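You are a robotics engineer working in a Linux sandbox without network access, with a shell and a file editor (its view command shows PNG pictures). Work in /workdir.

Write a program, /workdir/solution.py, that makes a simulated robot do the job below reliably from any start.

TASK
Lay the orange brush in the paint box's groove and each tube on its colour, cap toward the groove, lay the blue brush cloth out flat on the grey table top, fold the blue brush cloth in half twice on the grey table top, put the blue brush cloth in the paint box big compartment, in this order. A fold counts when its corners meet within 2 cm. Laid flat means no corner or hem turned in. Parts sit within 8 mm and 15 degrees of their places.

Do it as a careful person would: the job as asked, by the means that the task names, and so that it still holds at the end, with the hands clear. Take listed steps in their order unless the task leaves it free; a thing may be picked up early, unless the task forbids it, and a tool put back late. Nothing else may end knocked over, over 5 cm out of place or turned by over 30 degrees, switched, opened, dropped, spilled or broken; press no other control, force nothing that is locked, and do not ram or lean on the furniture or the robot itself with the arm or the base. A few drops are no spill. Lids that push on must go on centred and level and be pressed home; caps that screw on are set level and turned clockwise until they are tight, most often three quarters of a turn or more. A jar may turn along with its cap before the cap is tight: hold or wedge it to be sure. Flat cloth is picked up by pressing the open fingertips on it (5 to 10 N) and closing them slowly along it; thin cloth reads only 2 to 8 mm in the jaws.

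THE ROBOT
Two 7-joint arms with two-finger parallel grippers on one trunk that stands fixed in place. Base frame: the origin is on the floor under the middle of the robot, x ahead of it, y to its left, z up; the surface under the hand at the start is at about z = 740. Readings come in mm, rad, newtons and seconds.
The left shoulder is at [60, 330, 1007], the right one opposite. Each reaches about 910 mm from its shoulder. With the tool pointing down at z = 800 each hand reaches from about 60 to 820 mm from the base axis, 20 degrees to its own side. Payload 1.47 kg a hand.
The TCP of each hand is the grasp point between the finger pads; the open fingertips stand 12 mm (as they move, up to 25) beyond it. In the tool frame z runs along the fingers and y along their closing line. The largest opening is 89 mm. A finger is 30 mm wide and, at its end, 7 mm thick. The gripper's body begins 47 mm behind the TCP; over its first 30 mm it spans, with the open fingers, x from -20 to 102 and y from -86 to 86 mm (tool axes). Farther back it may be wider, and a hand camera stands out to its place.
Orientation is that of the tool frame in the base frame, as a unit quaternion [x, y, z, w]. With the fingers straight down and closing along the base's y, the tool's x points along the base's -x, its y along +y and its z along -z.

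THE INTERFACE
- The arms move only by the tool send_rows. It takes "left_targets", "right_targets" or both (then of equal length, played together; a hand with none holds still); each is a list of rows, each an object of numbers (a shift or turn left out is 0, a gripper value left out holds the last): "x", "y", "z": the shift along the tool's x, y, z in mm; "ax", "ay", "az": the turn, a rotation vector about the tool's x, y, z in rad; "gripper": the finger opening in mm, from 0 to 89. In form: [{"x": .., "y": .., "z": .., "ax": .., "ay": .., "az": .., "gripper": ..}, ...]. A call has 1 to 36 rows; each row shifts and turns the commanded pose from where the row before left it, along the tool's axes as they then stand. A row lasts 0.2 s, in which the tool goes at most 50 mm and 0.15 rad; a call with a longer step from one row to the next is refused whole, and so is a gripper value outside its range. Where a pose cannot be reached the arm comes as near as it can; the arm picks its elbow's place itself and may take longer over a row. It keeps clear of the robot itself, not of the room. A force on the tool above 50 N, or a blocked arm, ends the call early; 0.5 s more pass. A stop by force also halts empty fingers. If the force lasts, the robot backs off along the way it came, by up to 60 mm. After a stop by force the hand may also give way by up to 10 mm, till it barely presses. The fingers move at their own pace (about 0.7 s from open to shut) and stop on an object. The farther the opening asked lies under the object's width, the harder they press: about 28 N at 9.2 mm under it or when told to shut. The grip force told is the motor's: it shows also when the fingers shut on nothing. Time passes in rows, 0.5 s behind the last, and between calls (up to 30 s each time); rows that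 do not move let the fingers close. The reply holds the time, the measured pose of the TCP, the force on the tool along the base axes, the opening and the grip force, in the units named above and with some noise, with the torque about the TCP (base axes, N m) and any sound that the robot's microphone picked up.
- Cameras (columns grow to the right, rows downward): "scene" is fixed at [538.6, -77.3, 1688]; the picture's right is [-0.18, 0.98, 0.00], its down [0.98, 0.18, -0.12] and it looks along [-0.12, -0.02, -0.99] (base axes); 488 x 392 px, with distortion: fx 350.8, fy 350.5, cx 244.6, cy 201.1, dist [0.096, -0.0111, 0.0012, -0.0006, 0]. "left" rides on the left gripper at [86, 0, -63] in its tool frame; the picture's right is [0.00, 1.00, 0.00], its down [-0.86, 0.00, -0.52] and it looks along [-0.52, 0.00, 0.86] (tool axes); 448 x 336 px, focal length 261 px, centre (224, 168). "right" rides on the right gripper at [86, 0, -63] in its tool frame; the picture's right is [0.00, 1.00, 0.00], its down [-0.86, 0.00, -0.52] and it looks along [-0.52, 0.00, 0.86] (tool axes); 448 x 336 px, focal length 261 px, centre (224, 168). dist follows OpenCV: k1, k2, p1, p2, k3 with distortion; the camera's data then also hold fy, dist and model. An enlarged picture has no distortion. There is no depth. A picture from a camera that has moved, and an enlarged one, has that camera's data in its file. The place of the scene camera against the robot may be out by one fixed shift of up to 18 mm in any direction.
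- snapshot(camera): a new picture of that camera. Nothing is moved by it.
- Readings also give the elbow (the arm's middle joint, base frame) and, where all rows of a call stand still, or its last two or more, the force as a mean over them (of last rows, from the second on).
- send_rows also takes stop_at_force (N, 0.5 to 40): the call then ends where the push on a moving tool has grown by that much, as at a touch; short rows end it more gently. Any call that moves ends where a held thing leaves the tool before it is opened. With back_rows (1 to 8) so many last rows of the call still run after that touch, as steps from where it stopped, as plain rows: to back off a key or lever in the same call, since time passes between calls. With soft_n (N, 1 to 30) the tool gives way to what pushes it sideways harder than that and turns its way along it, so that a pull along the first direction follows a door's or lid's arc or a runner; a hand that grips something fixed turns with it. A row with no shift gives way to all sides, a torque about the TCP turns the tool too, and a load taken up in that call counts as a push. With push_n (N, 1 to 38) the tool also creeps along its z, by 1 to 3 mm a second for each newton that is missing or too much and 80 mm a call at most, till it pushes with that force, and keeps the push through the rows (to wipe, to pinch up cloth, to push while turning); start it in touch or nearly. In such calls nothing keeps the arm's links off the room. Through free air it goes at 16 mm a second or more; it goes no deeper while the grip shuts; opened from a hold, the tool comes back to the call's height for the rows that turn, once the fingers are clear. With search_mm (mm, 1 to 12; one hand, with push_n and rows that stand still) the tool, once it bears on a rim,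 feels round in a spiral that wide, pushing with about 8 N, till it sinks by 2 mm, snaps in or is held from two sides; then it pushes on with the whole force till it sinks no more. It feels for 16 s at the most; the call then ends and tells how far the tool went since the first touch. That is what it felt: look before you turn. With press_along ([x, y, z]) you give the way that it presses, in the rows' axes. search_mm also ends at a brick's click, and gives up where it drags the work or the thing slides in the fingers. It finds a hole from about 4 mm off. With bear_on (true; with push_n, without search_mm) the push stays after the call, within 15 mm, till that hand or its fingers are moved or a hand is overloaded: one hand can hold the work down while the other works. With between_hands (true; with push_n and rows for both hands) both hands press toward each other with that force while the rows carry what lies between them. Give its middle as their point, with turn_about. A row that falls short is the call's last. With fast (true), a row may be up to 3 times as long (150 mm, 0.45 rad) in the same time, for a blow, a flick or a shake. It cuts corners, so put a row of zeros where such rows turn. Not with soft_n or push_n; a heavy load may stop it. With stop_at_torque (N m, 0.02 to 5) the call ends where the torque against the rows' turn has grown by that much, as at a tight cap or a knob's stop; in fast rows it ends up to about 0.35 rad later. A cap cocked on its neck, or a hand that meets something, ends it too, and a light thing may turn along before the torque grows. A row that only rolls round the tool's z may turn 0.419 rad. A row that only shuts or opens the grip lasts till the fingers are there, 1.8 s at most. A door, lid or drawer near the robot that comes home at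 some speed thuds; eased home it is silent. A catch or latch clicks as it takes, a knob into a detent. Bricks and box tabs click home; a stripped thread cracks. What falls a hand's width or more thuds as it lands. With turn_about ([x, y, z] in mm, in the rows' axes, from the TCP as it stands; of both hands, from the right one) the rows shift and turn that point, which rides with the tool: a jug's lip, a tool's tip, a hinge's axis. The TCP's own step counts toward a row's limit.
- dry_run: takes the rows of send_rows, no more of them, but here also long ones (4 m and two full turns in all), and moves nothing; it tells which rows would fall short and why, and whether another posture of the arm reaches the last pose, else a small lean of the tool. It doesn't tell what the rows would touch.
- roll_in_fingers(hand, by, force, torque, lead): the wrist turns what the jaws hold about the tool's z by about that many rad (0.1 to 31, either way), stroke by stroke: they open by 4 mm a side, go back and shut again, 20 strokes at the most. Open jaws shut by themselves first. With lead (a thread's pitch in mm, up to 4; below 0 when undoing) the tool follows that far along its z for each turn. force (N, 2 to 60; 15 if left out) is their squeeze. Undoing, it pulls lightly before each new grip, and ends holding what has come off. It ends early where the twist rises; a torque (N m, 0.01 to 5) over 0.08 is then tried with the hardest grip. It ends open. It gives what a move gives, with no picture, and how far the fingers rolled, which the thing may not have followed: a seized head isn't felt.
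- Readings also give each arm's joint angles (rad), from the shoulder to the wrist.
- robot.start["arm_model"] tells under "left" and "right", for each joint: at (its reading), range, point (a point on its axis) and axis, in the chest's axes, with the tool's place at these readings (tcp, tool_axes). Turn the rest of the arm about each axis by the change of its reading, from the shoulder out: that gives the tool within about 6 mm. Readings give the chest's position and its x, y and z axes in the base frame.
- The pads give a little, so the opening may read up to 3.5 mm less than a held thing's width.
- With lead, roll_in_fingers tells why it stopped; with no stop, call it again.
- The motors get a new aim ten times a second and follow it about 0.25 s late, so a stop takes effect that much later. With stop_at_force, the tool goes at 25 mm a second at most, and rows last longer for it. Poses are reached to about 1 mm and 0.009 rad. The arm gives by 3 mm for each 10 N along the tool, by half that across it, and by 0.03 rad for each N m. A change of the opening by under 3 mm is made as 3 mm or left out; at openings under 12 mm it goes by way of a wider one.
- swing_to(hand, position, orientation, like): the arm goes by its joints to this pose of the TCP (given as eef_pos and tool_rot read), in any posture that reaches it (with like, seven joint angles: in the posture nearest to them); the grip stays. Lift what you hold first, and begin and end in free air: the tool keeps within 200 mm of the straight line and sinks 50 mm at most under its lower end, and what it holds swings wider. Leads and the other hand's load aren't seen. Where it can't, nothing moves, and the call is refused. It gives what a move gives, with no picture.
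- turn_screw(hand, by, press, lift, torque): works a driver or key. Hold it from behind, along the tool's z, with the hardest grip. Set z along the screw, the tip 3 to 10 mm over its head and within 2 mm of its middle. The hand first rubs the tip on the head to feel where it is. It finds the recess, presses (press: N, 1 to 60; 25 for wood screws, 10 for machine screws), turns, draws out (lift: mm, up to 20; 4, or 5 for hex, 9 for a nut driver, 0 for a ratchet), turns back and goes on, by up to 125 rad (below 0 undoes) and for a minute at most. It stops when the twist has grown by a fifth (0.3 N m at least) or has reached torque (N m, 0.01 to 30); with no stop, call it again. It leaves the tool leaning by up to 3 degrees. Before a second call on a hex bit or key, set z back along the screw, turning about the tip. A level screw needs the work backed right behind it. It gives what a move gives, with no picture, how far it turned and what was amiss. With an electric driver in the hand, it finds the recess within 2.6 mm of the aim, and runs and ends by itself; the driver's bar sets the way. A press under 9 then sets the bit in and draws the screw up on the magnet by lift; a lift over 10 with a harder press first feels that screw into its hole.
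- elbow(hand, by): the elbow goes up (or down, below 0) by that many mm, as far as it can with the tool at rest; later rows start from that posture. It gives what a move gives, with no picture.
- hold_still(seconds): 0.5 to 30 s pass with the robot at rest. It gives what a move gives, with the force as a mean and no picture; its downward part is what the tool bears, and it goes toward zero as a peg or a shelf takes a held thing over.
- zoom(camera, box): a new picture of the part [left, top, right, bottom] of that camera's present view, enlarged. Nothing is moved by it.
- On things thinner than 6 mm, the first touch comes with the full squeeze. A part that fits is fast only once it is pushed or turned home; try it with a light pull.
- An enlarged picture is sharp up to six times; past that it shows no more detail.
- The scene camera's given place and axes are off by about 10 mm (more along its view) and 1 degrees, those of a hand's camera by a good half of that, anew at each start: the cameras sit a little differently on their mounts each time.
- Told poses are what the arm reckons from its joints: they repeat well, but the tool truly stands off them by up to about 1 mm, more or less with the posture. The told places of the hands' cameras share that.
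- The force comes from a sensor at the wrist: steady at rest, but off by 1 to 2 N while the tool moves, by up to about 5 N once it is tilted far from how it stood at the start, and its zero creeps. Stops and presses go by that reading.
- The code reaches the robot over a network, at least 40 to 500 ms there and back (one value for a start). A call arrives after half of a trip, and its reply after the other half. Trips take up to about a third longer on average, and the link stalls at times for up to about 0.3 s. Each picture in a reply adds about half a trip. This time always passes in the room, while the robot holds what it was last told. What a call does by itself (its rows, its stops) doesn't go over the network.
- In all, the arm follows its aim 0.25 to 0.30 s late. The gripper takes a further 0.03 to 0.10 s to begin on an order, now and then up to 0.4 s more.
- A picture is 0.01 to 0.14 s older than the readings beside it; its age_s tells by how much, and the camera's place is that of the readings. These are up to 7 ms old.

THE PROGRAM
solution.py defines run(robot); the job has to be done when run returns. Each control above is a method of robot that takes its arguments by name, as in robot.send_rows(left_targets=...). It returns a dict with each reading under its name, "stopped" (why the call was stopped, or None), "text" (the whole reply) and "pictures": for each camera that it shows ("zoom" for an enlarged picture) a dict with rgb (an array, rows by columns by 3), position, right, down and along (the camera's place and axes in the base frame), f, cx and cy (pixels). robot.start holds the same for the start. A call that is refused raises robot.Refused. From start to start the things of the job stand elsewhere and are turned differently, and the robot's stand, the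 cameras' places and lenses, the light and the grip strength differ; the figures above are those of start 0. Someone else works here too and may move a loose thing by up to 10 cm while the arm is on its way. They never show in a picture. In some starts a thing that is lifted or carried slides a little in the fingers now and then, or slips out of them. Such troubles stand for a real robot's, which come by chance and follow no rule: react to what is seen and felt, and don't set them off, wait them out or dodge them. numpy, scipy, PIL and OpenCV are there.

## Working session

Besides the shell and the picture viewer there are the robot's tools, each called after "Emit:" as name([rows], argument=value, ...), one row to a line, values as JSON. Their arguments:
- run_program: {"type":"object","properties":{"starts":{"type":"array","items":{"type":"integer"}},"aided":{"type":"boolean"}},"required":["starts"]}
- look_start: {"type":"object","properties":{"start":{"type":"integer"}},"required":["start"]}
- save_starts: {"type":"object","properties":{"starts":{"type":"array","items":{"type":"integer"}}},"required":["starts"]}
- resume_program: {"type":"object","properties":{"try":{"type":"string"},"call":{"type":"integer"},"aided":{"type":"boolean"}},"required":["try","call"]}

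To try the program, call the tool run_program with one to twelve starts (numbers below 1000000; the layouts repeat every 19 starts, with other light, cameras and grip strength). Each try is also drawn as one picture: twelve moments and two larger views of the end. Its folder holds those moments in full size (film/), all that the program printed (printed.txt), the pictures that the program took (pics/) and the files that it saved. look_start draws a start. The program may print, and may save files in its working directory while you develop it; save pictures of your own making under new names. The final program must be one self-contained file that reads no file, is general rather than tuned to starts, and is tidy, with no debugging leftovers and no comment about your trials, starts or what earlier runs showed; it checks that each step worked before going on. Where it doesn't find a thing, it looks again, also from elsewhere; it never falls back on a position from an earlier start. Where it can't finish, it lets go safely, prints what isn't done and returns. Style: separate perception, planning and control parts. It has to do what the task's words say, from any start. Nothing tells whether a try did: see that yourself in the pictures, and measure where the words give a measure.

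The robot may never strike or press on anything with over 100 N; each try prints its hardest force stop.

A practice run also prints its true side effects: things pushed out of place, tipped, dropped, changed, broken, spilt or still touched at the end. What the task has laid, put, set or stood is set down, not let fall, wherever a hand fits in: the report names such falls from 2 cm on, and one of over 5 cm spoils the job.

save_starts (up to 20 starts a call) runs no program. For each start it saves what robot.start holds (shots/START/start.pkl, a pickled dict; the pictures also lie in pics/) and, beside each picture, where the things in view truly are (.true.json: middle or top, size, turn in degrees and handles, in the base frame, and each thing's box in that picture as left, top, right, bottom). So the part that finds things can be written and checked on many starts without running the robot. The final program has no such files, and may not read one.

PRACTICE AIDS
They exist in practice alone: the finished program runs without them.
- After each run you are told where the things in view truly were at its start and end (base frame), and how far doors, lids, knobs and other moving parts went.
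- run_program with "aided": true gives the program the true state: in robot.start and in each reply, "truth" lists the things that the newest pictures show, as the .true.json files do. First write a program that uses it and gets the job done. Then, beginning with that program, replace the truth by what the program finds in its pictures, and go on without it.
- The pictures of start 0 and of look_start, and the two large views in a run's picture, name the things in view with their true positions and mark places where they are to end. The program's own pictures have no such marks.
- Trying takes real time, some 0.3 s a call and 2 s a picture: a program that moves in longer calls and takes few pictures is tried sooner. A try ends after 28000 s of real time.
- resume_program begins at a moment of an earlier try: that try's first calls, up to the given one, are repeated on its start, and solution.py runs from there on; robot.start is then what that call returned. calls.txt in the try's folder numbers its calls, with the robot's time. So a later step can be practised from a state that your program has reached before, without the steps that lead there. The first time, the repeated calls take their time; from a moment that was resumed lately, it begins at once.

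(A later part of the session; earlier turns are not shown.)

View /workdir/v/a.png

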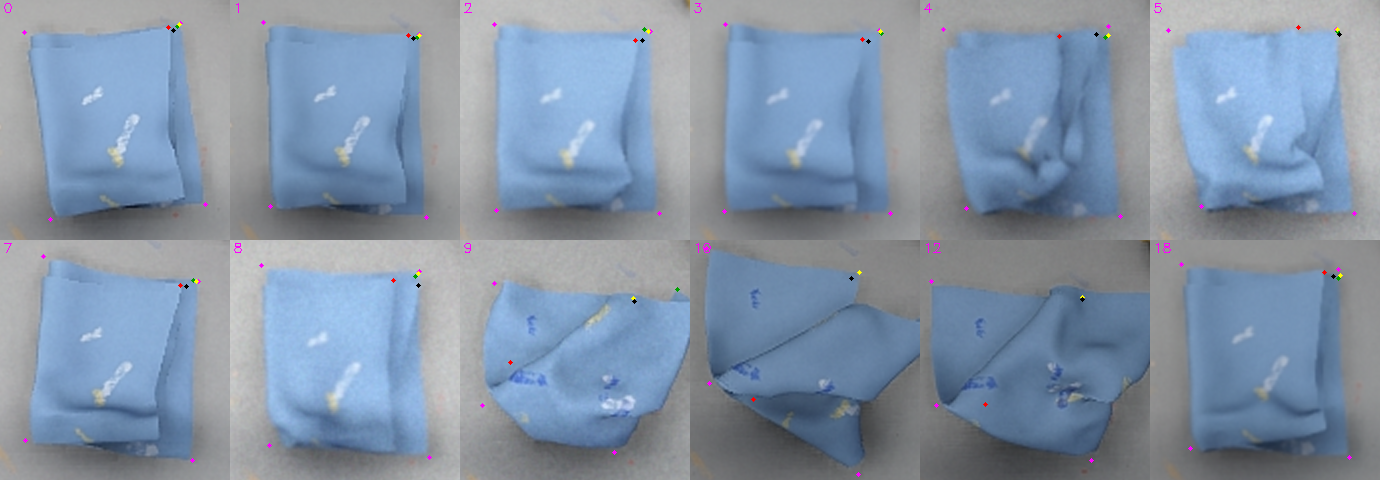

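```bash
cd /workdir && wc -l src/*.py dev/*.py && cat src/a_head.py src/b_view.py
```

```text
   127 src/a_head.py
   172 src/b_view.py
   136 src/c_box.py
    78 src/d_parts.py
   109 src/e_cloth.py
   370 src/f_plan.py
   190 src/g_control.py
   249 src/h_job.py
    27 dev/brt.py
    16 dev/bv.py
    30 dev/calt.py
    11 dev/clv.py
    30 dev/cv.py
    20 dev/e1.py
    45 dev/e10.py
    21 dev/e11.py
    21 dev/e12.py
    17 dev/e13.py
    30 dev/e14.py
    23 dev/e2.py
    26 dev/e3.py
     8 dev/e4.py
    30 dev/e5.py
    25 dev/e6.py
    10 dev/e7.py
    45 dev/e8.py
     7 dev/e9.py
    15 dev/hvt.py
    75 dev/lib0.py
   235 dev/lib1.py
   103 dev/lib2.py
    43 dev/lib3.py
    14 dev/mk.py
    14 dev/mont.py
    18 dev/partt.py
    11 dev/pk.py
    28 dev/plant.py
    16 dev/pt2.py
    21 dev/rs.py
    12 dev/rv.py
     1 dev/starts.py
    10 dev/sv.py
     7 dev/tv.py
    27 dev/util.py
    82 dev/wrap.py
    17 dev/x1.py
    20 dev/x2.py
    13 dev/x4.py
    11 dev/x5.py
    14 dev/x6.py
     7 dev/x7.py
     8 dev/x8.py
   121 dev/xcur.py
    42 dev/xlib.py
    89 dev/xm.py
     8 dev/xr.py
  2955 total
"""Pack a paint box: brush and tubes to their places, then the cloth laid flat, folded twice and put in.

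The file has five parts: the models of the things, perception, planning, control, and the job that ties them.
Lengths are in mm, angles in rad, and places in the robot's base frame unless a frame is named.
"""
import math
from collections import Counter
from functools import cached_property
from typing import NamedTuple

import cv2
import numpy as np
from scipy import ndimage, optimize
from scipy.spatial.transform import Rotation

PI = math.pi

# ======================================================================================================================
# Models
# ======================================================================================================================

TABLE_Z = 740.0

# The robot.
HANDS = ("left", "right")
SIDE = {"left": 1, "right": -1}
SHOULDER = {"left": np.array([60.0, 330.0, 1007.0]), "right": np.array([60.0, -330.0, 1007.0])}
CAMERA_IN_TOOL = np.array([86.0, 0.0, -63.0])
CAMERA_LEAN = math.atan2(0.52, 0.86)
OPEN = 89.0

# The paint box. Its frame has u pointing from the tube slots to the big compartment, and v to the left of that.
BOX_HALF = np.array([178.0, 135.0])
BOX_WALL = 6.0
FLOOR_Z = TABLE_Z + 6.0
RIB_Z = FLOOR_Z + 8.0
RIM_Z = TABLE_Z + 26.0
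STRIP_U = (-52.5, -25.5)
GROOVE_U = -39.0
SLOT_U = -113.0
SLOT_V = (np.arange(6) - 2.5) * 43.5
DIVIDER_V = (np.arange(5) - 2.0) * 43.5
LABEL_U = -83.5
LABEL_AREA = 43.0 * 24.0
COMPARTMENT_U = 74.0
COMPARTMENT_HALF = np.array([98.0, 129.0])

# A tube's frame has its first axis toward the cap; the brush's has it toward the bristles.
BRUSH = "brush"
BRIGHT_COLOURS = ("red", "blue", "green", "yellow")
COLOURS = BRIGHT_COLOURS + ("white", "black")
TUBE_HALF = 53.0
TUBE_Z = FLOOR_Z + 8.0
BRUSH_HALF = 103.5
BRUSH_Z = FLOOR_Z + 6.0
CLOTH_SIDES = (363.0, 303.0)


def tube_half_width(s):
    return np.interp(s, (-53, -47, 30, 34, 38, 39, 53), (17.5, 17.5, 12.8, 12.5, 10.0, 9.0, 9.0))


def brush_half_width(s):
    return np.interp(s, (-103.5, -60, 0, 50, 103.5), (2.5, 5.0, 6.5, 5.5, 6.5))


def unit(v):
    v = np.asarray(v, float)
    return v / (np.linalg.norm(v) + 1e-12)


def heading(angle):
    return np.array([math.cos(angle), math.sin(angle)])


def angle_of(v):
    return math.atan2(v[1], v[0])


def left_of(v):
    return np.array([-v[1], v[0]])


def wrap(angle, period=2 * PI):
    return (angle + period / 2) % period - period / 2


def distance(a, b):
    return float(np.linalg.norm(np.asarray(a) - np.asarray(b)))


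def at(xy, z):
    """Points of the plane, lifted to a height."""
    xy = np.asarray(xy, float)[..., :2]
    return np.concatenate([xy, np.broadcast_to(z, xy.shape[:-1])[..., None]], -1)


def grid(first, second):
    return np.stack(np.meshgrid(first, second, indexing="ij"), -1).reshape(-1, 2).astype(float)


class Place:
    """Where a thing lies: its middle and the heading of its first axis."""

    def __init__(self, xy, yaw):
        self.xy = np.array(xy, float)
        self.yaw = float(yaw)

    @property
    def axes(self):
        return np.array([heading(self.yaw), heading(self.yaw + PI / 2)])

    def to_base(self, points):
        out = np.array(points, float)
        out[..., :2] = out[..., :2] @ self.axes + self.xy
        return out

    def to_own(self, points):
        return (np.asarray(points, float)[..., :2] - self.xy) @ self.axes.T

    def moved(self, along, across, turn=0.0):
        return Place(self.to_base((along, across)), self.yaw + turn)

    def near(self, other, mm, rad, period=2 * PI):
        return distance(self.xy, other.xy) <= mm and abs(wrap(self.yaw - other.yaw, period)) <= rad


# ======================================================================================================================
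# Perception
# ======================================================================================================================

# Hue and its tolerance in degrees, and the saturation at which the colour begins to count and counts fully.
HUES = {
    "red": (358, 14, 0.45, 0.6),
    "orange": (22, 12, 0.4, 0.58),
    "yellow": (48, 12, 0.45, 0.6),
    "green": (143, 30, 0.3, 0.5),
    "blue": (229, 18, 0.45, 0.6),
}


def ramp(values, low, high):
    return np.clip((values - low) / (high - low), 0.0, 1.0)


class View:
    """A picture with its camera. The mount is the camera's error in its own axes: a shift and a rotation vector."""

    def __init__(self, camera, pic, mount=np.zeros(6), balance=np.ones(3)):
        self.camera = camera
        self.pic = pic
        self.rgb = pic["rgb"].astype(np.float32) * np.float32(balance)
        self.layers = {}
        self.set_mount(mount)

    def set_mount(self, mount):
        told = np.array([self.pic["right"], self.pic["down"], self.pic["along"]], float)
        self.position = np.asarray(self.pic["position"], float) + mount[:3] @ told
        self.axes = Rotation.from_rotvec(mount[3:]).as_matrix() @ told

    def project(self, points):
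        """Array indices (column, row) of points; those behind or far beside the camera land outside the picture."""
        local = (np.asarray(points, float) - self.position) @ self.axes.T
        depth = np.maximum(local[..., 2], 1e-3)
        x, y = np.clip(local[..., 0] / depth, -2, 2), np.clip(local[..., 1] / depth, -2, 2)
        if "dist" in self.pic:
            k1, k2, p1, p2, k3 = self.pic["dist"]
            r = x * x + y * y
            x, y = x * k + 2 * p1 * x * y + p2 * (r + 2 * x * x), y * k + p1 * (r + 2 * y * y) + 2 * p2 * x * y
        f = self.pic["f"]
        return np.stack([self.pic["cx"] + f * x, self.pic["cy"] + self.pic.get("fy", f) * y], -1) - 0.5

    def sees(self, points):
        """Which points lie in the picture, and not where a hand's open fingers show."""
        pixels = self.project(points)
        inside = np.all((pixels >= 1) & (pixels <= np.array(self.rgb.shape[1::-1]) - 2), -1)
        if self.camera in HANDS:
            beside = abs(pixels[..., 0] - self.pic["cx"]) / self.pic["f"]
            below = (pixels[..., 1] - self.pic["cy"]) / self.pic["f"]
            inside &= (beside < 0.34) | (below < np.maximum(0.09, beside - 0.55))
        return inside

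    @cached_property
    def hsv(self):
        return cv2.split(cv2.cvtColor(cv2.GaussianBlur(self.rgb, (0, 0), 0.6), cv2.COLOR_RGB2HSV))

    def layer(self, name):
        """One number a pixel: a channel, the log of the least one, red less green, or how well it has a colour."""
        if name not in self.layers:
            self.layers[name] = self._make_layer(name).astype(np.float32)
        return self.layers[name]

    def _make_layer(self, name):
        if name in ("R", "G", "B"):
            return self.rgb[..., "RGB".index(name)]
        if name == "pale":
            return np.log(self.rgb.min(2) + 20)
        if name == "warm":
            return (self.rgb[..., 0] - self.rgb[..., 1]) / 100
        if name == "paint":
            return np.max([self.layer(colour) for colour in BRIGHT_COLOURS], 0)
        hue, saturation, value = self.hsv
        if name == "white":
            return ramp(-saturation, -0.2, -0.1) * ramp(value, 90, 140)
        if name == "black":
            return ramp(-value, -110, -70) * ramp(-(self.rgb[..., 0] - self.rgb[..., 2]), -14, -5) * ramp(-saturation, -0.6, -0.4)
        if name == "cloth":
            return ramp(-abs(hue - 211), -22, -14) * ramp(saturation, 0.06, 0.3) * ramp(-saturation, -0.62, -0.52) * ramp(value, 45, 70)
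        middle, tolerance, low, high = HUES[name]
        return ramp(-abs(wrap(hue - middle, 360)), -1.4 * tolerance, -0.7 * tolerance) * ramp(saturation, low, high) * ramp(value, 25, 50)

    def sample(self, name, points):
        pixels = self.project(points)
        return ndimage.map_coordinates(self.layer(name), [pixels[..., 1], pixels[..., 0]], order=1, mode="nearest")


class Chart:
    """A square raster on a level plane, with rows along x and columns along y."""

    def __init__(self, centre, half, z, step):
        self.step = step
        self.origin = np.asarray(centre, float) - half
        steps = np.arange(0, 2 * half + step / 2, step)
        self.points = at(self.origin + grid(steps, steps), z).reshape(len(steps), len(steps), 3)

    def xy(self, cells):
        return self.origin + np.asarray(cells, float) * self.step


class Pattern:
    """What a thing looks like, as terms (layer, points high in it, points low in it, full contrast) in its frame."""

    def __init__(self, z, terms):
        self.z = z
        self.terms = terms

    def contrasts(self, view, place):
        """Each term's contrast as a share of the full one; NaN for a term that is mostly out of sight."""
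        out = []
        for name, high, low, full in self.terms:
            points = place.to_base(np.vstack([high, low]))
            values, shown = (np.split(a, [len(high)]) for a in (view.sample(name, points), view.sees(points)))
            means = [v[s].mean() if s.any() else 0.0 for v, s in zip(values, shown)]
            out.append((means[0] - means[1]) / full if all(3 * s.sum() >= len(s) for s in shown) else np.nan)
        return np.array(out)

    def score(self, view, place):
        return float(np.prod(np.tanh(np.fmax(self.contrasts(view, place), 0.0))))

    def candidates(self, view, centre, half, yaws, step, count=4):
        """The best few places on a raster round the centre, well apart from one another."""
        radius = math.ceil(max(np.linalg.norm(np.vstack(t[1:3])[:, :2], axis=1).max() for t in self.terms) / step) + 1
        chart = Chart(centre, half + radius * step, self.z, step)
        shown = view.sees(chart.points)
        if not shown.any():
            return []
        maps = {name: view.sample(name, chart.points) for name, *_ in self.terms}
        maps = {name: cv2.GaussianBlur(np.where(shown, m, np.median(m[shown])), (0, 0), 0.7) for name, m in maps.items()}
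        inner = np.s_[radius:-radius, radius:-radius]
        scores = np.repeat(shown[inner][None], len(yaws), 0).astype(np.float32)
        for k, yaw in enumerate(yaws):
            for name, high, low, full in self.terms:
                kernel = np.zeros((2 * radius + 1,) * 2, np.float32)
                for points, sign in ((high, 1.0), (low, -1.0)):
                    cells = np.rint(Place((0, 0), yaw).to_base(points[:, :2]) / step).astype(int) + radius
                    np.add.at(kernel, tuple(cells.T), sign / full / max(len(points), 1))
                scores[k] *= np.tanh(np.maximum(cv2.filter2D(maps[name], -1, kernel)[inner], 0.0))
        found = []
        while len(found) < count and scores.max() > 0:
            k, i, j = np.unravel_index(scores.argmax(), scores.shape)
            found.append(Place(chart.points[inner][i, j, :2], yaws[k]))
            alike = abs(wrap(np.asarray(yaws) - yaws[k])) < 0.5
            scores[alike, max(i - 8, 0):i + 9, max(j - 8, 0):j + 9] = 0
        return found

    def refine(self, view, place, lever=40.0):
        shown = ~np.isnan(self.contrasts(view, place))

        def cost(p):
            return -np.prod(np.fmax(self.contrasts(view, place.moved(p[0], p[1], p[2] / lever))[shown], 0.02))

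        simplex = np.vstack([np.zeros(3), 2.0 * np.eye(3)])
        p = optimize.minimize(cost, simplex[0], method="Nelder-Mead", options={"initial_simplex": simplex, "xatol": 0.1, "fatol": 1.0}).x
        return place.moved(p[0], p[1], p[2] / lever)

    def find(self, view, centre, half, yaws, step):
        """Refined candidates with their scores, the best first."""
        places = [self.refine(view, place) for place in self.candidates(view, centre, half, yaws, step)]
        return sorted(((self.score(view, place), place) for place in places), key=lambda found: -found[0])


def turns(step_degrees, middle=0.0, spread=PI):
    return middle + np.arange(-spread, spread - 1e-6, math.radians(step_degrees))


NO_POINTS = np.zeros((0, 3))
```

```bash
cd /workdir && cat src/e_cloth.py src/f_plan.py
```

```text
# ---- The cloth ----

NEAR_LEFT, NEAR_RIGHT, FAR_RIGHT, FAR_LEFT = range(4)


class Cloth:
    """The cloth's outline from above. Corners run near left, near right, far right, far left, as the robot sees them."""

    def __init__(self, rim, real, area):
        self.rim = rim[real]
        self.area = area
        self.whole = real.mean() > 0.97
        rough = self._widest_quadrilateral(rim)
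        self.corners = np.array([self._sharpen(rough, k) for k in range(4)])
        self.centre = self.corners.mean(0)

    @staticmethod
    def _widest_quadrilateral(rim):
        hull = cv2.convexHull(rim.astype(np.float32))[:, 0].astype(float)
        corners = np.array([hull[np.linalg.norm(hull - p, axis=1).argmin()] for p in cv2.boxPoints(cv2.minAreaRect(hull.astype(np.float32)))])
        corners = corners[np.argsort([angle_of(c - corners.mean(0)) for c in corners])]
        for k in 2 * list(range(4)):
            corners[k] = hull[(hull @ left_of(corners[k - 1] - corners[(k + 1) % 4])).argmax()]
        sides = np.roll(corners, -1, 0) - corners
        return np.roll(corners, -int(np.argmin([unit(side)[1] for side in sides])), 0)

    def _sharpen(self, rough, k):
        """Where the two hems that lead to a corner would meet."""
        normals, offsets = [], []
        for other in (rough[k - 1], rough[(k + 1) % 4]):
            own = Place(rough[k], angle_of(other - rough[k])).to_own(self.rim)
            points = self.rim[(own[:, 0] > 15) & (own[:, 0] < 85) & (abs(own[:, 1]) < 0.8 * own[:, 0]) & (abs(own[:, 1]) < 35)]
            if len(points) < 25:
                return rough[k]
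            line = cv2.fitLine(points.astype(np.float32), cv2.DIST_HUBER, 1.0, 0.01, 0.01).ravel()
            normals.append(left_of(line[:2]))
            offsets.append(normals[-1] @ line[2:])
        corner = np.linalg.lstsq(normals, offsets, rcond=None)[0]
        return corner if distance(corner, rough[k]) < 40 else rough[k]

    def side(self, k):
        """From corner k to the next one."""
        return self.corners[(k + 1) % 4] - self.corners[k % 4]

    @property
    def lengths(self):
        return np.array([np.linalg.norm(self.side(k)) for k in range(4)])

    @property
    def gaps(self):
        """How far the cloth stays from each corner: much where one is turned in."""
        return np.linalg.norm(self.rim[:, None] - self.corners, axis=2).min(0)

    def inside(self, k, along_next, along_last):
        """The point that far from corner k along its two hems."""
        return self.corners[k] + along_next * unit(self.side(k)) - along_last * unit(self.side(k - 1))

    def still_there(self, view, z=TABLE_Z + 2, slack=7.0):
        """Whether the parts of the outline that another view shows lie where they did."""
        for k in range(4):
            inward = left_of(unit(self.side(k)))
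            own = Place(self.corners[k], angle_of(self.side(k))).to_own(self.rim)
            hem = self.rim[(own[:, 0] > 20) & (own[:, 0] < self.lengths[k] - 20) & (abs(own[:, 1]) < 15)]
            hem = hem[np.linalg.norm(hem - view.position[:2], axis=1) < 1.2 * (view.position[2] - z)]
            inner, outer = at(hem + slack * inward, z), at(hem - slack * inward, z)
            shown = view.sees(inner) & view.sees(outer)
            if shown.sum() > 30 and np.mean(view.sample("cloth", inner[shown]) - view.sample("cloth", outer[shown])) < 0.4:
                return False
        return True


def find_cloth(view, centre, half, z=TABLE_Z + 1):
    """The largest patch of the cloth's colour within half of the centre, or None."""
    chart = Chart(centre, half, z, max(1.0, half / 400))
    shown = view.sees(chart.points)
    mask = ((view.sample("cloth", chart.points) > 0.5) & shown).astype(np.uint8)
    for operation, mm in ((cv2.MORPH_OPEN, 3), (cv2.MORPH_CLOSE, 13)):
        size = 2 * int(mm / 2 / chart.step) + 1
        mask = cv2.morphologyEx(mask, operation, cv2.getStructuringElement(cv2.MORPH_ELLIPSE, (size, size)))
    contours = cv2.findContours(mask, cv2.RETR_EXTERNAL, cv2.CHAIN_APPROX_NONE)[0]
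    contour = max(contours, key=cv2.contourArea, default=None)
    area = 0.0 if contour is None else cv2.contourArea(contour) * chart.step ** 2
    if area < 0.1 * np.prod(CLOTH_SIDES):
        return None
    cells = contour[:, 0, ::-1]
    real = ndimage.binary_erosion(shown, iterations=3)[tuple(cells.T)]
    return Cloth(chart.xy(cells), real, area) if real.any() else None


class Eyes:
    """The cameras, with what has been learnt of their mounts and their colour casts."""

    def __init__(self, robot):
        self.robot = robot
        self.mounts = {camera: np.zeros(6) for camera in HANDS + ("scene",)}
        self.balances = {camera: np.ones(3) for camera in self.mounts}

    def view(self, camera, pic):
        return View(camera, pic, self.mounts[camera], self.balances[camera])

    def look(self, camera):
        return self.view(camera, self.robot.snapshot(camera=camera)["pictures"][camera])

    def balanced(self, view, box):
        """Takes the camera's colour cast from the table round the box, and gives the view without it."""
        self.balances[view.camera] = self.balances[view.camera] * grey_balance(view, box)
        return self.view(view.camera, view.pic)


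# ======================================================================================================================
# Planning
# ======================================================================================================================

HOVER_Z = TABLE_Z + 125.0
TRAVEL_Z = TABLE_Z + 260.0


def lean_matrix(lean):
    return Rotation.from_rotvec([lean[1], -lean[0], 0.0]).as_matrix()


class Pose:
    """A pose of the TCP. The yaw is the heading of the tool's -x with the fingers down, counted on through full turns
    as the wrist does; the lean is the way and angle by which the fingers point off the vertical."""

    def __init__(self, p, yaw, lean=(0.0, 0.0), opening=None):
        self.p = np.array(p, float)
        self.yaw = float(yaw)
        self.lean = np.array(lean, float)
        self.opening = opening

    @property
    def axes(self):
        c, s = heading(self.yaw)
        return lean_matrix(self.lean) @ np.array([[-c, -s, 0.0], [-s, c, 0.0], [0.0, 0.0, -1.0]])

    def at_height(self, z, opening=None):
        return Pose(at(self.p, z), self.yaw, self.lean, opening)

    def raised(self, dz, opening=None):
        return self.at_height(self.p[2] + dz, opening)

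    def toward(self, other, share):
        return Pose(self.p + (other.p - self.p) * share, self.yaw + (other.yaw - self.yaw) * share,
                    self.lean + (other.lean - self.lean) * share, other.opening)


def finger_length(opening):
    """How far the fingertips stand beyond the TCP; they swing on links, and reach farthest when nearly shut."""
    return math.sqrt(55.0 ** 2 - (opening / 2 - 9) ** 2) - 30.04


def wrist_middle(hand, xy):
    """The yaw in the middle of the wrist's range, which is a little under a full turn wide."""
    return angle_of(np.asarray(xy)[:2] - SHOULDER[hand][:2]) + SIDE[hand] * PI


def wrist_yaw(hand, xy, yaw):
    middle = wrist_middle(hand, xy)
    return middle + wrap(yaw - middle)


def reach_lean(hand, p):
    """The least outward lean of the fingers with which the arm reaches a point."""
    out = np.asarray(p)[:2] - SHOULDER[hand][:2]
    for lean in np.arange(0.0, 1.0, 0.02):
        c, s = heading(lean)
        if math.hypot(np.linalg.norm(out) - 247 * s - 76 * c, p[2] + 247 * c - 76 * s - SHOULDER[hand][2]) < 638:
            break
    return unit(out) * lean


def air_pose(hand, xy, z, yaw, opening=None):
    return Pose(at(xy, z), yaw, reach_lean(hand, at(xy, z)), opening)


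def tip_pose(hand, xy, z, yaw, span, lean=(0.0, 0.0), opening=None):
    """The pose that has the middle of the fingertips, span apart, over xy and their lowest edge at z."""
    pose = Pose((0, 0, 0), yaw, reach_lean(hand, at(xy, z + 24)) + lean, opening)
    axes = pose.axes
    pose.p = at(xy, z + abs(axes[2, 0]) * 15 + abs(axes[2, 1]) * (span / 2 + 7)) - axes[:, 2] * finger_length(span)
    return pose


def camera_pose(hand, xy, height, yaw=PI, lean=CAMERA_LEAN):
    """The pose that has the hand's camera that high over a point of the table; at the full lean it looks straight down."""
    pose = Pose((0, 0, 0), wrist_yaw(hand, xy, yaw), -heading(yaw) * lean, OPEN)
    pose.p = at(xy, TABLE_Z + height) - pose.axes @ CAMERA_IN_TOOL
    return pose


def easy_posture(hand, pose):
    """Joint angles with the elbow over the line from the shoulder to the hand, far from the joints' ends."""
    azimuth = angle_of(pose.p[:2] - SHOULDER[hand][:2])
    return [-SIDE[hand] * azimuth, 0.3, 0.0, 1.6, 0.0, 1.4, SIDE[hand] * (pose.yaw - wrist_middle(hand, pose.p))]


def rest_pose(hand, yaw=None):
    """Out of the other hand's way and of the cameras' view."""
    xy = SHOULDER[hand][:2] + (270, 230 * SIDE[hand])
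    middle = wrist_middle(hand, xy)
    return Pose(at(xy, TRAVEL_Z), middle if yaw is None else np.clip(yaw, middle - 2.6, middle + 2.6), opening=OPEN)


def calibration_poses(hand, box):
    """Views of the labels from different heights and sides, after the one from straight above."""
    def over(u, v, height, turn, lean):
        return camera_pose(hand, box.to_base((u, v)), height, box.yaw + turn, lean)

    if hand == "left":
        return [over(-75, -60, 240, PI / 2, 0.25), over(-20, 0, 190, PI, 0.0), over(-75, 60, 240, -PI / 2, 0.25)]
    return [over(-75, 40, 240, -PI / 2, 0.25)]


# ---- The brush and the tubes ----

def part_goal(name, place, box, slots):
    if name == BRUSH:
        return box.moved(GROOVE_U, 0, PI / 2 if wrap(place.yaw - box.yaw) > 0 else -PI / 2)
    return box.moved(SLOT_U, SLOT_V[slots[name]])


def sits_at(name, place, goal, mm, rad):
    return place.near(goal, mm, rad, PI if name == BRUSH else 2 * PI)


def part_shape(name):
    """Half length, half width along the axis, and height of the axis when the part lies on the box's floor."""
    return (BRUSH_HALF, brush_half_width, BRUSH_Z) if name == BRUSH else (TUBE_HALF, tube_half_width, TUBE_Z)


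def part_points(name, place, shrink=2.0):
    half, width, _ = part_shape(name)
    along = np.arange(-half + shrink, half - shrink, 2.0)
    return place.to_base(np.vstack([np.c_[along, share * np.maximum(width(along) - shrink, 0)] for share in (-1, -0.5, 0, 0.5, 1)]))


def box_height(box, points):
    """The height of the box's top surface, or of the table, at points of the plane."""
    u, v = box.to_own(points).T
    out = np.maximum(abs(u) - BOX_HALF[0], abs(v) - BOX_HALF[1])
    rib = (abs(u[:, None] - STRIP_U).min(1) < 1.5) | ((u < STRIP_U[0]) & (abs(v[:, None] - DIVIDER_V).min(1) < 1.5))
    return np.select([out > 0, out > -BOX_WALL, rib], [TABLE_Z, RIM_Z, RIB_Z], FLOOR_Z)


def part_height(name, place, rise, points):
    """The height of a part's top at points of the plane; rise is how far it lies above the box's floor."""
    half, width, z = part_shape(name)
    along, across = place.to_own(points).T
    axis, radius = (z, width(along)) if name == BRUSH else (z + 0.13 * along, np.interp(along, (-47, 0, 34, 40), (1, 9, 12.5, 9)))
    top = axis + rise + radius * np.sqrt(np.maximum(1 - (across / width(along)) ** 2, 0))
    return np.where((abs(along) < half) & (abs(across) < width(along)), top, TABLE_Z)


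class Layout:
    """The box and the parts in and round it, as a height map."""

    def __init__(self, box, parts, on_top):
        self.box = box
        self.parts = {}
        self.rises = {}
        for name in sorted(parts, key=lambda name: name == on_top):
            self.rises[name] = np.percentile(self.height(part_points(name, parts[name], 4.0)), 98) - FLOOR_Z
            self.parts[name] = parts[name]

    def height(self, points, without=None):
        tops = [part_height(name, place, self.rises[name], points) for name, place in self.parts.items() if name != without]
        return np.max([box_height(self.box, points)] + tops, 0)

    def is_free(self, name, place):
        """Whether no other part takes up that place."""
        points = part_points(name, place, 4.0)
        return np.mean(self.height(points, name) > box_height(self.box, points)) < 0.02

    def is_covered(self, name):
        points = part_points(name, self.parts[name], 4.0)
        return any(np.mean(part_height(other, self.parts[other], 0, points) > TABLE_Z) > 0.02
                   for other in self.parts if self.rises[other] > self.rises[name] + 4)

    def lowest_tips(self, name, grip, opening, margin):
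        """How low the fingertips can go and shut at a grip. A finger is 7 mm thick at its end, more from 8 mm up."""
        lowest = []
        for thickness, above in ((7.0, 0.0), (12.0, 8.0)):
            across = np.linspace(0.3 * opening, opening / 2 + thickness + margin, 12)
            points = grip.to_base(grid(np.linspace(-15 - margin, 15 + margin, 17), np.r_[across, -across]))
            lowest.append(self.height(points, name).max() + 1.5 - above)
        return max(lowest)


class Transfer:
    """How a part is taken and laid down: the grip's place along it, the opening, and the two poses."""

    def __init__(self, take, lay, opening, width, carry_z):
        self.take, self.lay = take, lay
        self.opening, self.width = opening, width
        self.carry_z = carry_z


def plan_transfer(hand, name, layout, goal):
    """The best way to bring a part to its goal, or None where the fingers have no room."""
    _, half_width, axis_z = part_shape(name)
    place, rise = layout.parts[name], layout.rises[name]
    if name == BRUSH:
        alongs, plays, deep = (0, 15, -15, 30, -30), (7, 5), axis_z - 2.5 + rise
    else:
        alongs, plays, deep = (16, 8, 24, 0, -8, 50), (12, 8, 5), axis_z - 2.0 + rise
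    options = []
    for along in alongs:
        width = 2 * float(half_width(along - 15 if along > 40 else along))
        lay = min(lay_options(name, layout, goal, along, width), key=lambda option: option[0])
        for play in plays:
            for shift in (0.0, -0.25, 0.25, -0.45, 0.45):
                grip = place.moved(along, shift * play)
                tips = max(deep, layout.lowest_tips(name, grip, width + play, 1.5))
                if tips - deep > (3.5 if name == BRUSH else 9.0):
                    continue
                cost = 0.15 * abs(along - alongs[0]) + 0.5 * (plays[0] - play) + 3 * abs(shift) + (tips - deep) + lay[0]
                options += [(cost + flip, grip, tips, lay, width + play, width, flip) for flip in (0.0, PI)]
    for _, grip, tips, (_, spot, lay_tips), opening, width, flip in sorted(options, key=lambda option: option[0]):
        yaws = [wrist_yaw(hand, p.xy, p.yaw + PI + flip) for p in (grip, spot)]
        if all(abs(yaw - wrist_middle(hand, p.xy)) < PI - 0.2 for yaw, p in zip(yaws, (grip, spot))):
            length = finger_length(width)
            take = air_pose(hand, grip.xy, tips + length, yaws[0])
            lay = air_pose(hand, spot.xy, max(lay_tips, tips - rise + 1.0) + length, yaws[1])
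            return Transfer(take, lay, opening, width, take.p[2] + max(32.0 - rise, 12.0))
    return None


def lay_options(name, layout, goal, along, width):
    """(cost, place of the grip, fingertip height): beside a wall the part is turned a little to make room for a finger."""
    for aside in (0.0, 5.0, -5.0):
        spot = goal.moved(along, aside, aside / (TUBE_HALF + 16) if name != BRUSH else 0.0)
        tips = max(RIB_Z + 1.5, layout.lowest_tips(name, spot, width + 4, 0.3))
        yield 0.4 * abs(aside) + tips - RIB_Z, spot, tips


def plan_nudge(name, place, goal):
    """For a part that lies in its own groove or slot but not far enough along: (fingertip track, its height), or None."""
    along, across = goal.to_own(place.xy)
    if abs(across) > 7 or abs(wrap(place.yaw - goal.yaw, PI if name == BRUSH else 2 * PI)) > 0.15:
        return None
    press, top = (0.0, BRUSH_Z + 6.5) if name == BRUSH else (16.0, TUBE_Z + 13.0)
    return [place.to_base((press, 0)), place.to_base((press, 0)) - along * goal.axes[0]], top


# ---- The cloth ----

def covers_box(cloth, box, margin=10.0):
    return bool(np.any(np.all(abs(box.to_own(cloth.rim)) < BOX_HALF + margin, axis=1)))


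def tracks_off_box(cloth, box):
    """For each hand, where it presses on the cloth beyond the box and where it slides to, so that the cloth comes off."""
    own = box.to_own(cloth.corners)
    aside = np.clip(cloth.centre[1] - 60, -100, 90) - cloth.centre[1]
    tracks = {}
    for hand, near, far in (("left", NEAR_LEFT, FAR_LEFT), ("right", NEAR_RIGHT, FAR_RIGHT)):
        hem = own[far] - own[near]
        press = own[near] + hem * max(BOX_HALF[0] + 69 - own[near][0], 25) / hem[0] - SIDE[hand] * 45 * left_of(unit(hem))
        tracks[hand] = list(box.to_base([press, press + (max(BOX_HALF[0] + 52 - own[near][0], 0), aside)]))
    return tracks


def folding_place(box):
    """The middle of the flat cloth's near hem: to the right of the box, where both hands reach all of the cloth."""
    y = box.to_base(BOX_HALF * [(1, -1), (-1, -1)])[:, 1].min() - 43 - CLOTH_SIDES[1] / 2
    return np.array([260.0 if y < -230 else 280.0, y])


def is_flat(cloth):
    """Whether the outline is the whole rectangle, with no corner or hem turned in."""
    sides = np.array(CLOTH_SIDES[::-1] * 2)
    return cloth.whole and abs(cloth.lengths - sides).max() < 13 and cloth.gaps.max() < 12 and cloth.area > 0.94 * np.prod(CLOTH_SIDES)


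def bezier(points, count):
    points, order = np.array(points, float), len(points) - 1
    return [sum(math.comb(order, i) * t ** i * (1 - t) ** (order - i) * points[i] for i in range(order + 1)) for t in np.linspace(0, 1, count)]


def tracks_to_spread(cloth, goal):
    """For each hand, a track from a near corner: round the box, then straight toward the robot, which draws the cloth flat."""
    left, right = cloth.inside(NEAR_LEFT, 22, 20), cloth.inside(NEAR_RIGHT, 20, 22)
    start, end = (left + right) / 2, goal + (20, 0)
    bend = (start[0], end[1] - np.clip(start[1] - end[1], -10, 10))
    middles = bezier([start, bend, bend, (max(start[0] - 60, end[0]), end[1])], 5) + [end]
    spans = np.linspace(distance(left, right) / 2, CLOTH_SIDES[1] / 2 - 22.5, len(middles))
    angles = np.linspace(angle_of(left - right), PI / 2, len(middles))
    return {hand: [m + SIDE[hand] * s * heading(a) for m, s, a in zip(middles, spans, angles)] for hand in HANDS}


class Pinch:
    """A hem taken with one finger on the table just outside it and the other on the cloth, bite inside it."""

    def __init__(self, hand, hem, inward, bite, opening, layers, near_yaw):
        self.hand, self.inward, self.opening, self.layers = hand, inward, opening, layers
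        self.held = hem + inward * (bite - 3.0)
        self.yaw = near_yaw + wrap(angle_of(inward) - PI / 2 - near_yaw, PI)

    def pose(self, opening, dz=0.0):
        """While the fingers shut, the hand follows so that the finger on the cloth stays where it is."""
        xy = self.held - self.inward * (max(opening, 6.0) / 2 - 3.0)
        return tip_pose(self.hand, xy, TABLE_Z + 1 + self.layers + dz, self.yaw, self.opening, opening=opening)

    def closing(self):
        poses = [self.pose(opening) for opening in np.r_[np.linspace(self.opening, 0, 9), 0, 0]]
        return [pose.at_height(poses[0].p[2], pose.opening) for pose in poses]

    def has_cloth(self, opening):
        """Each layer lies doubled in the jaws."""
        return opening > (1.2 if self.layers == 1 else 3.4)


class FoldStyle(NamedTuple):
    """The layers taken, how far from the corner and how deep; the arc's height, and its lean, lead and height at the end."""
    layers: int
    inset: float
    bite: float
    opening: float
    height: float
    lean: float
    lead: float
    low: float


FIRST_FOLD = FoldStyle(layers=1, inset=50, bite=40, opening=49, height=110, lean=0.0, lead=39, low=7)
SECOND_FOLD = FoldStyle(layers=2, inset=98, bite=44, opening=56, height=90, lean=0.6, lead=42, low=10)


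class Fold:
    """One hand's part in a fold: the pinch, the arc that brings the hem onto the goal, and the way out from under it."""

    def __init__(self, hand, hem, goal, inward, near_yaw, style):
        self.pinch = Pinch(hand, hem, inward, style.bite, style.opening, style.layers, near_yaw)
        start, end = self.pinch.held, goal - inward * style.lead

        def pose(xy, up, span, lean, opening=None):
            return tip_pose(hand, xy, TABLE_Z + style.low + up, self.pinch.yaw, span, -inward * style.lean * lean, opening)

        arc = ((0.12, 0.42), (0.3, 0.85), (0.5, 1), (0.75, 0.65), (0.9, 0.25), (1, 0))
        out = ((3, 0, 14, 1), (12, 0.5, 30, 0.8), (22, 1, 45, 0.6), (40, 3, 45, 0.4), (57, 28, 45, 0.2), (40, 90, 45, 0))
        self.arc = [pose(start + (end - start) * share, style.height * up, 6, share) for share, up in arc]
        self.out = [pose(end + inward * on, up, opening, lean, opening) for on, up, opening, lean in out]


def first_fold(cloth):
    """The far hem goes onto the near one, with a hand near each corner."""
    inward = unit(cloth.side(FAR_LEFT) - cloth.side(NEAR_RIGHT))
    folds = {}
    for hand, yaw in (("left", 1.5 * PI), ("right", -0.5 * PI)):
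        offset = SIDE[hand] * (cloth.lengths[FAR_RIGHT] / 2 - FIRST_FOLD.inset)
        hem = cloth.corners[[FAR_LEFT, FAR_RIGHT]].mean(0) + offset * unit(cloth.side(FAR_RIGHT))
        goal = cloth.corners[[NEAR_LEFT, NEAR_RIGHT]].mean(0) - offset * unit(cloth.side(NEAR_LEFT))
        folds[hand] = Fold(hand, hem, goal, inward, yaw, FIRST_FOLD)
    return folds


def second_fold(cloth):
    """Both layers of the left hem go onto the right one, taken in the middle by one hand."""
    inward = unit(cloth.side(NEAR_LEFT) - cloth.side(FAR_RIGHT))
    hem, goal = cloth.inside(NEAR_LEFT, 0, SECOND_FOLD.inset), cloth.inside(NEAR_RIGHT, SECOND_FOLD.inset, 0)
    return {"right": Fold("right", hem, goal, inward, -PI, SECOND_FOLD)}


class Carry(NamedTuple):
    pinch: Pinch
    way: list


def carry_to_box(cloth, box):
    """The folded cloth is taken by its spine and drawn over the box's wall into the big compartment."""
    spine = cloth.corners[[NEAR_LEFT, FAR_LEFT]].mean(0)
    hand = min(HANDS, key=lambda hand: max(distance(p, SHOULDER[hand][:2]) for p in (spine, box.to_base((COMPARTMENT_U, 64)))))
    pinch = Pinch(hand, spine, left_of(unit(cloth.side(FAR_LEFT))), 35, 50, 4, SIDE[hand] * PI)
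    u, v = box.to_own(pinch.held)
    stations = (((COMPARTMENT_U + u) / 2, v + 90, 50, -0.3), (COMPARTMENT_U + 10, -165, 72, -0.2),
                (COMPARTMENT_U + 10, 14, 72, 0), (COMPARTMENT_U, 64, 50, 0))
    way = [air_pose(hand, box.to_base((u, v)), TABLE_Z + up, SIDE[hand] * PI + box.yaw + turn) for u, v, up, turn in stations]
    return {hand: Carry(pinch, way)}
```

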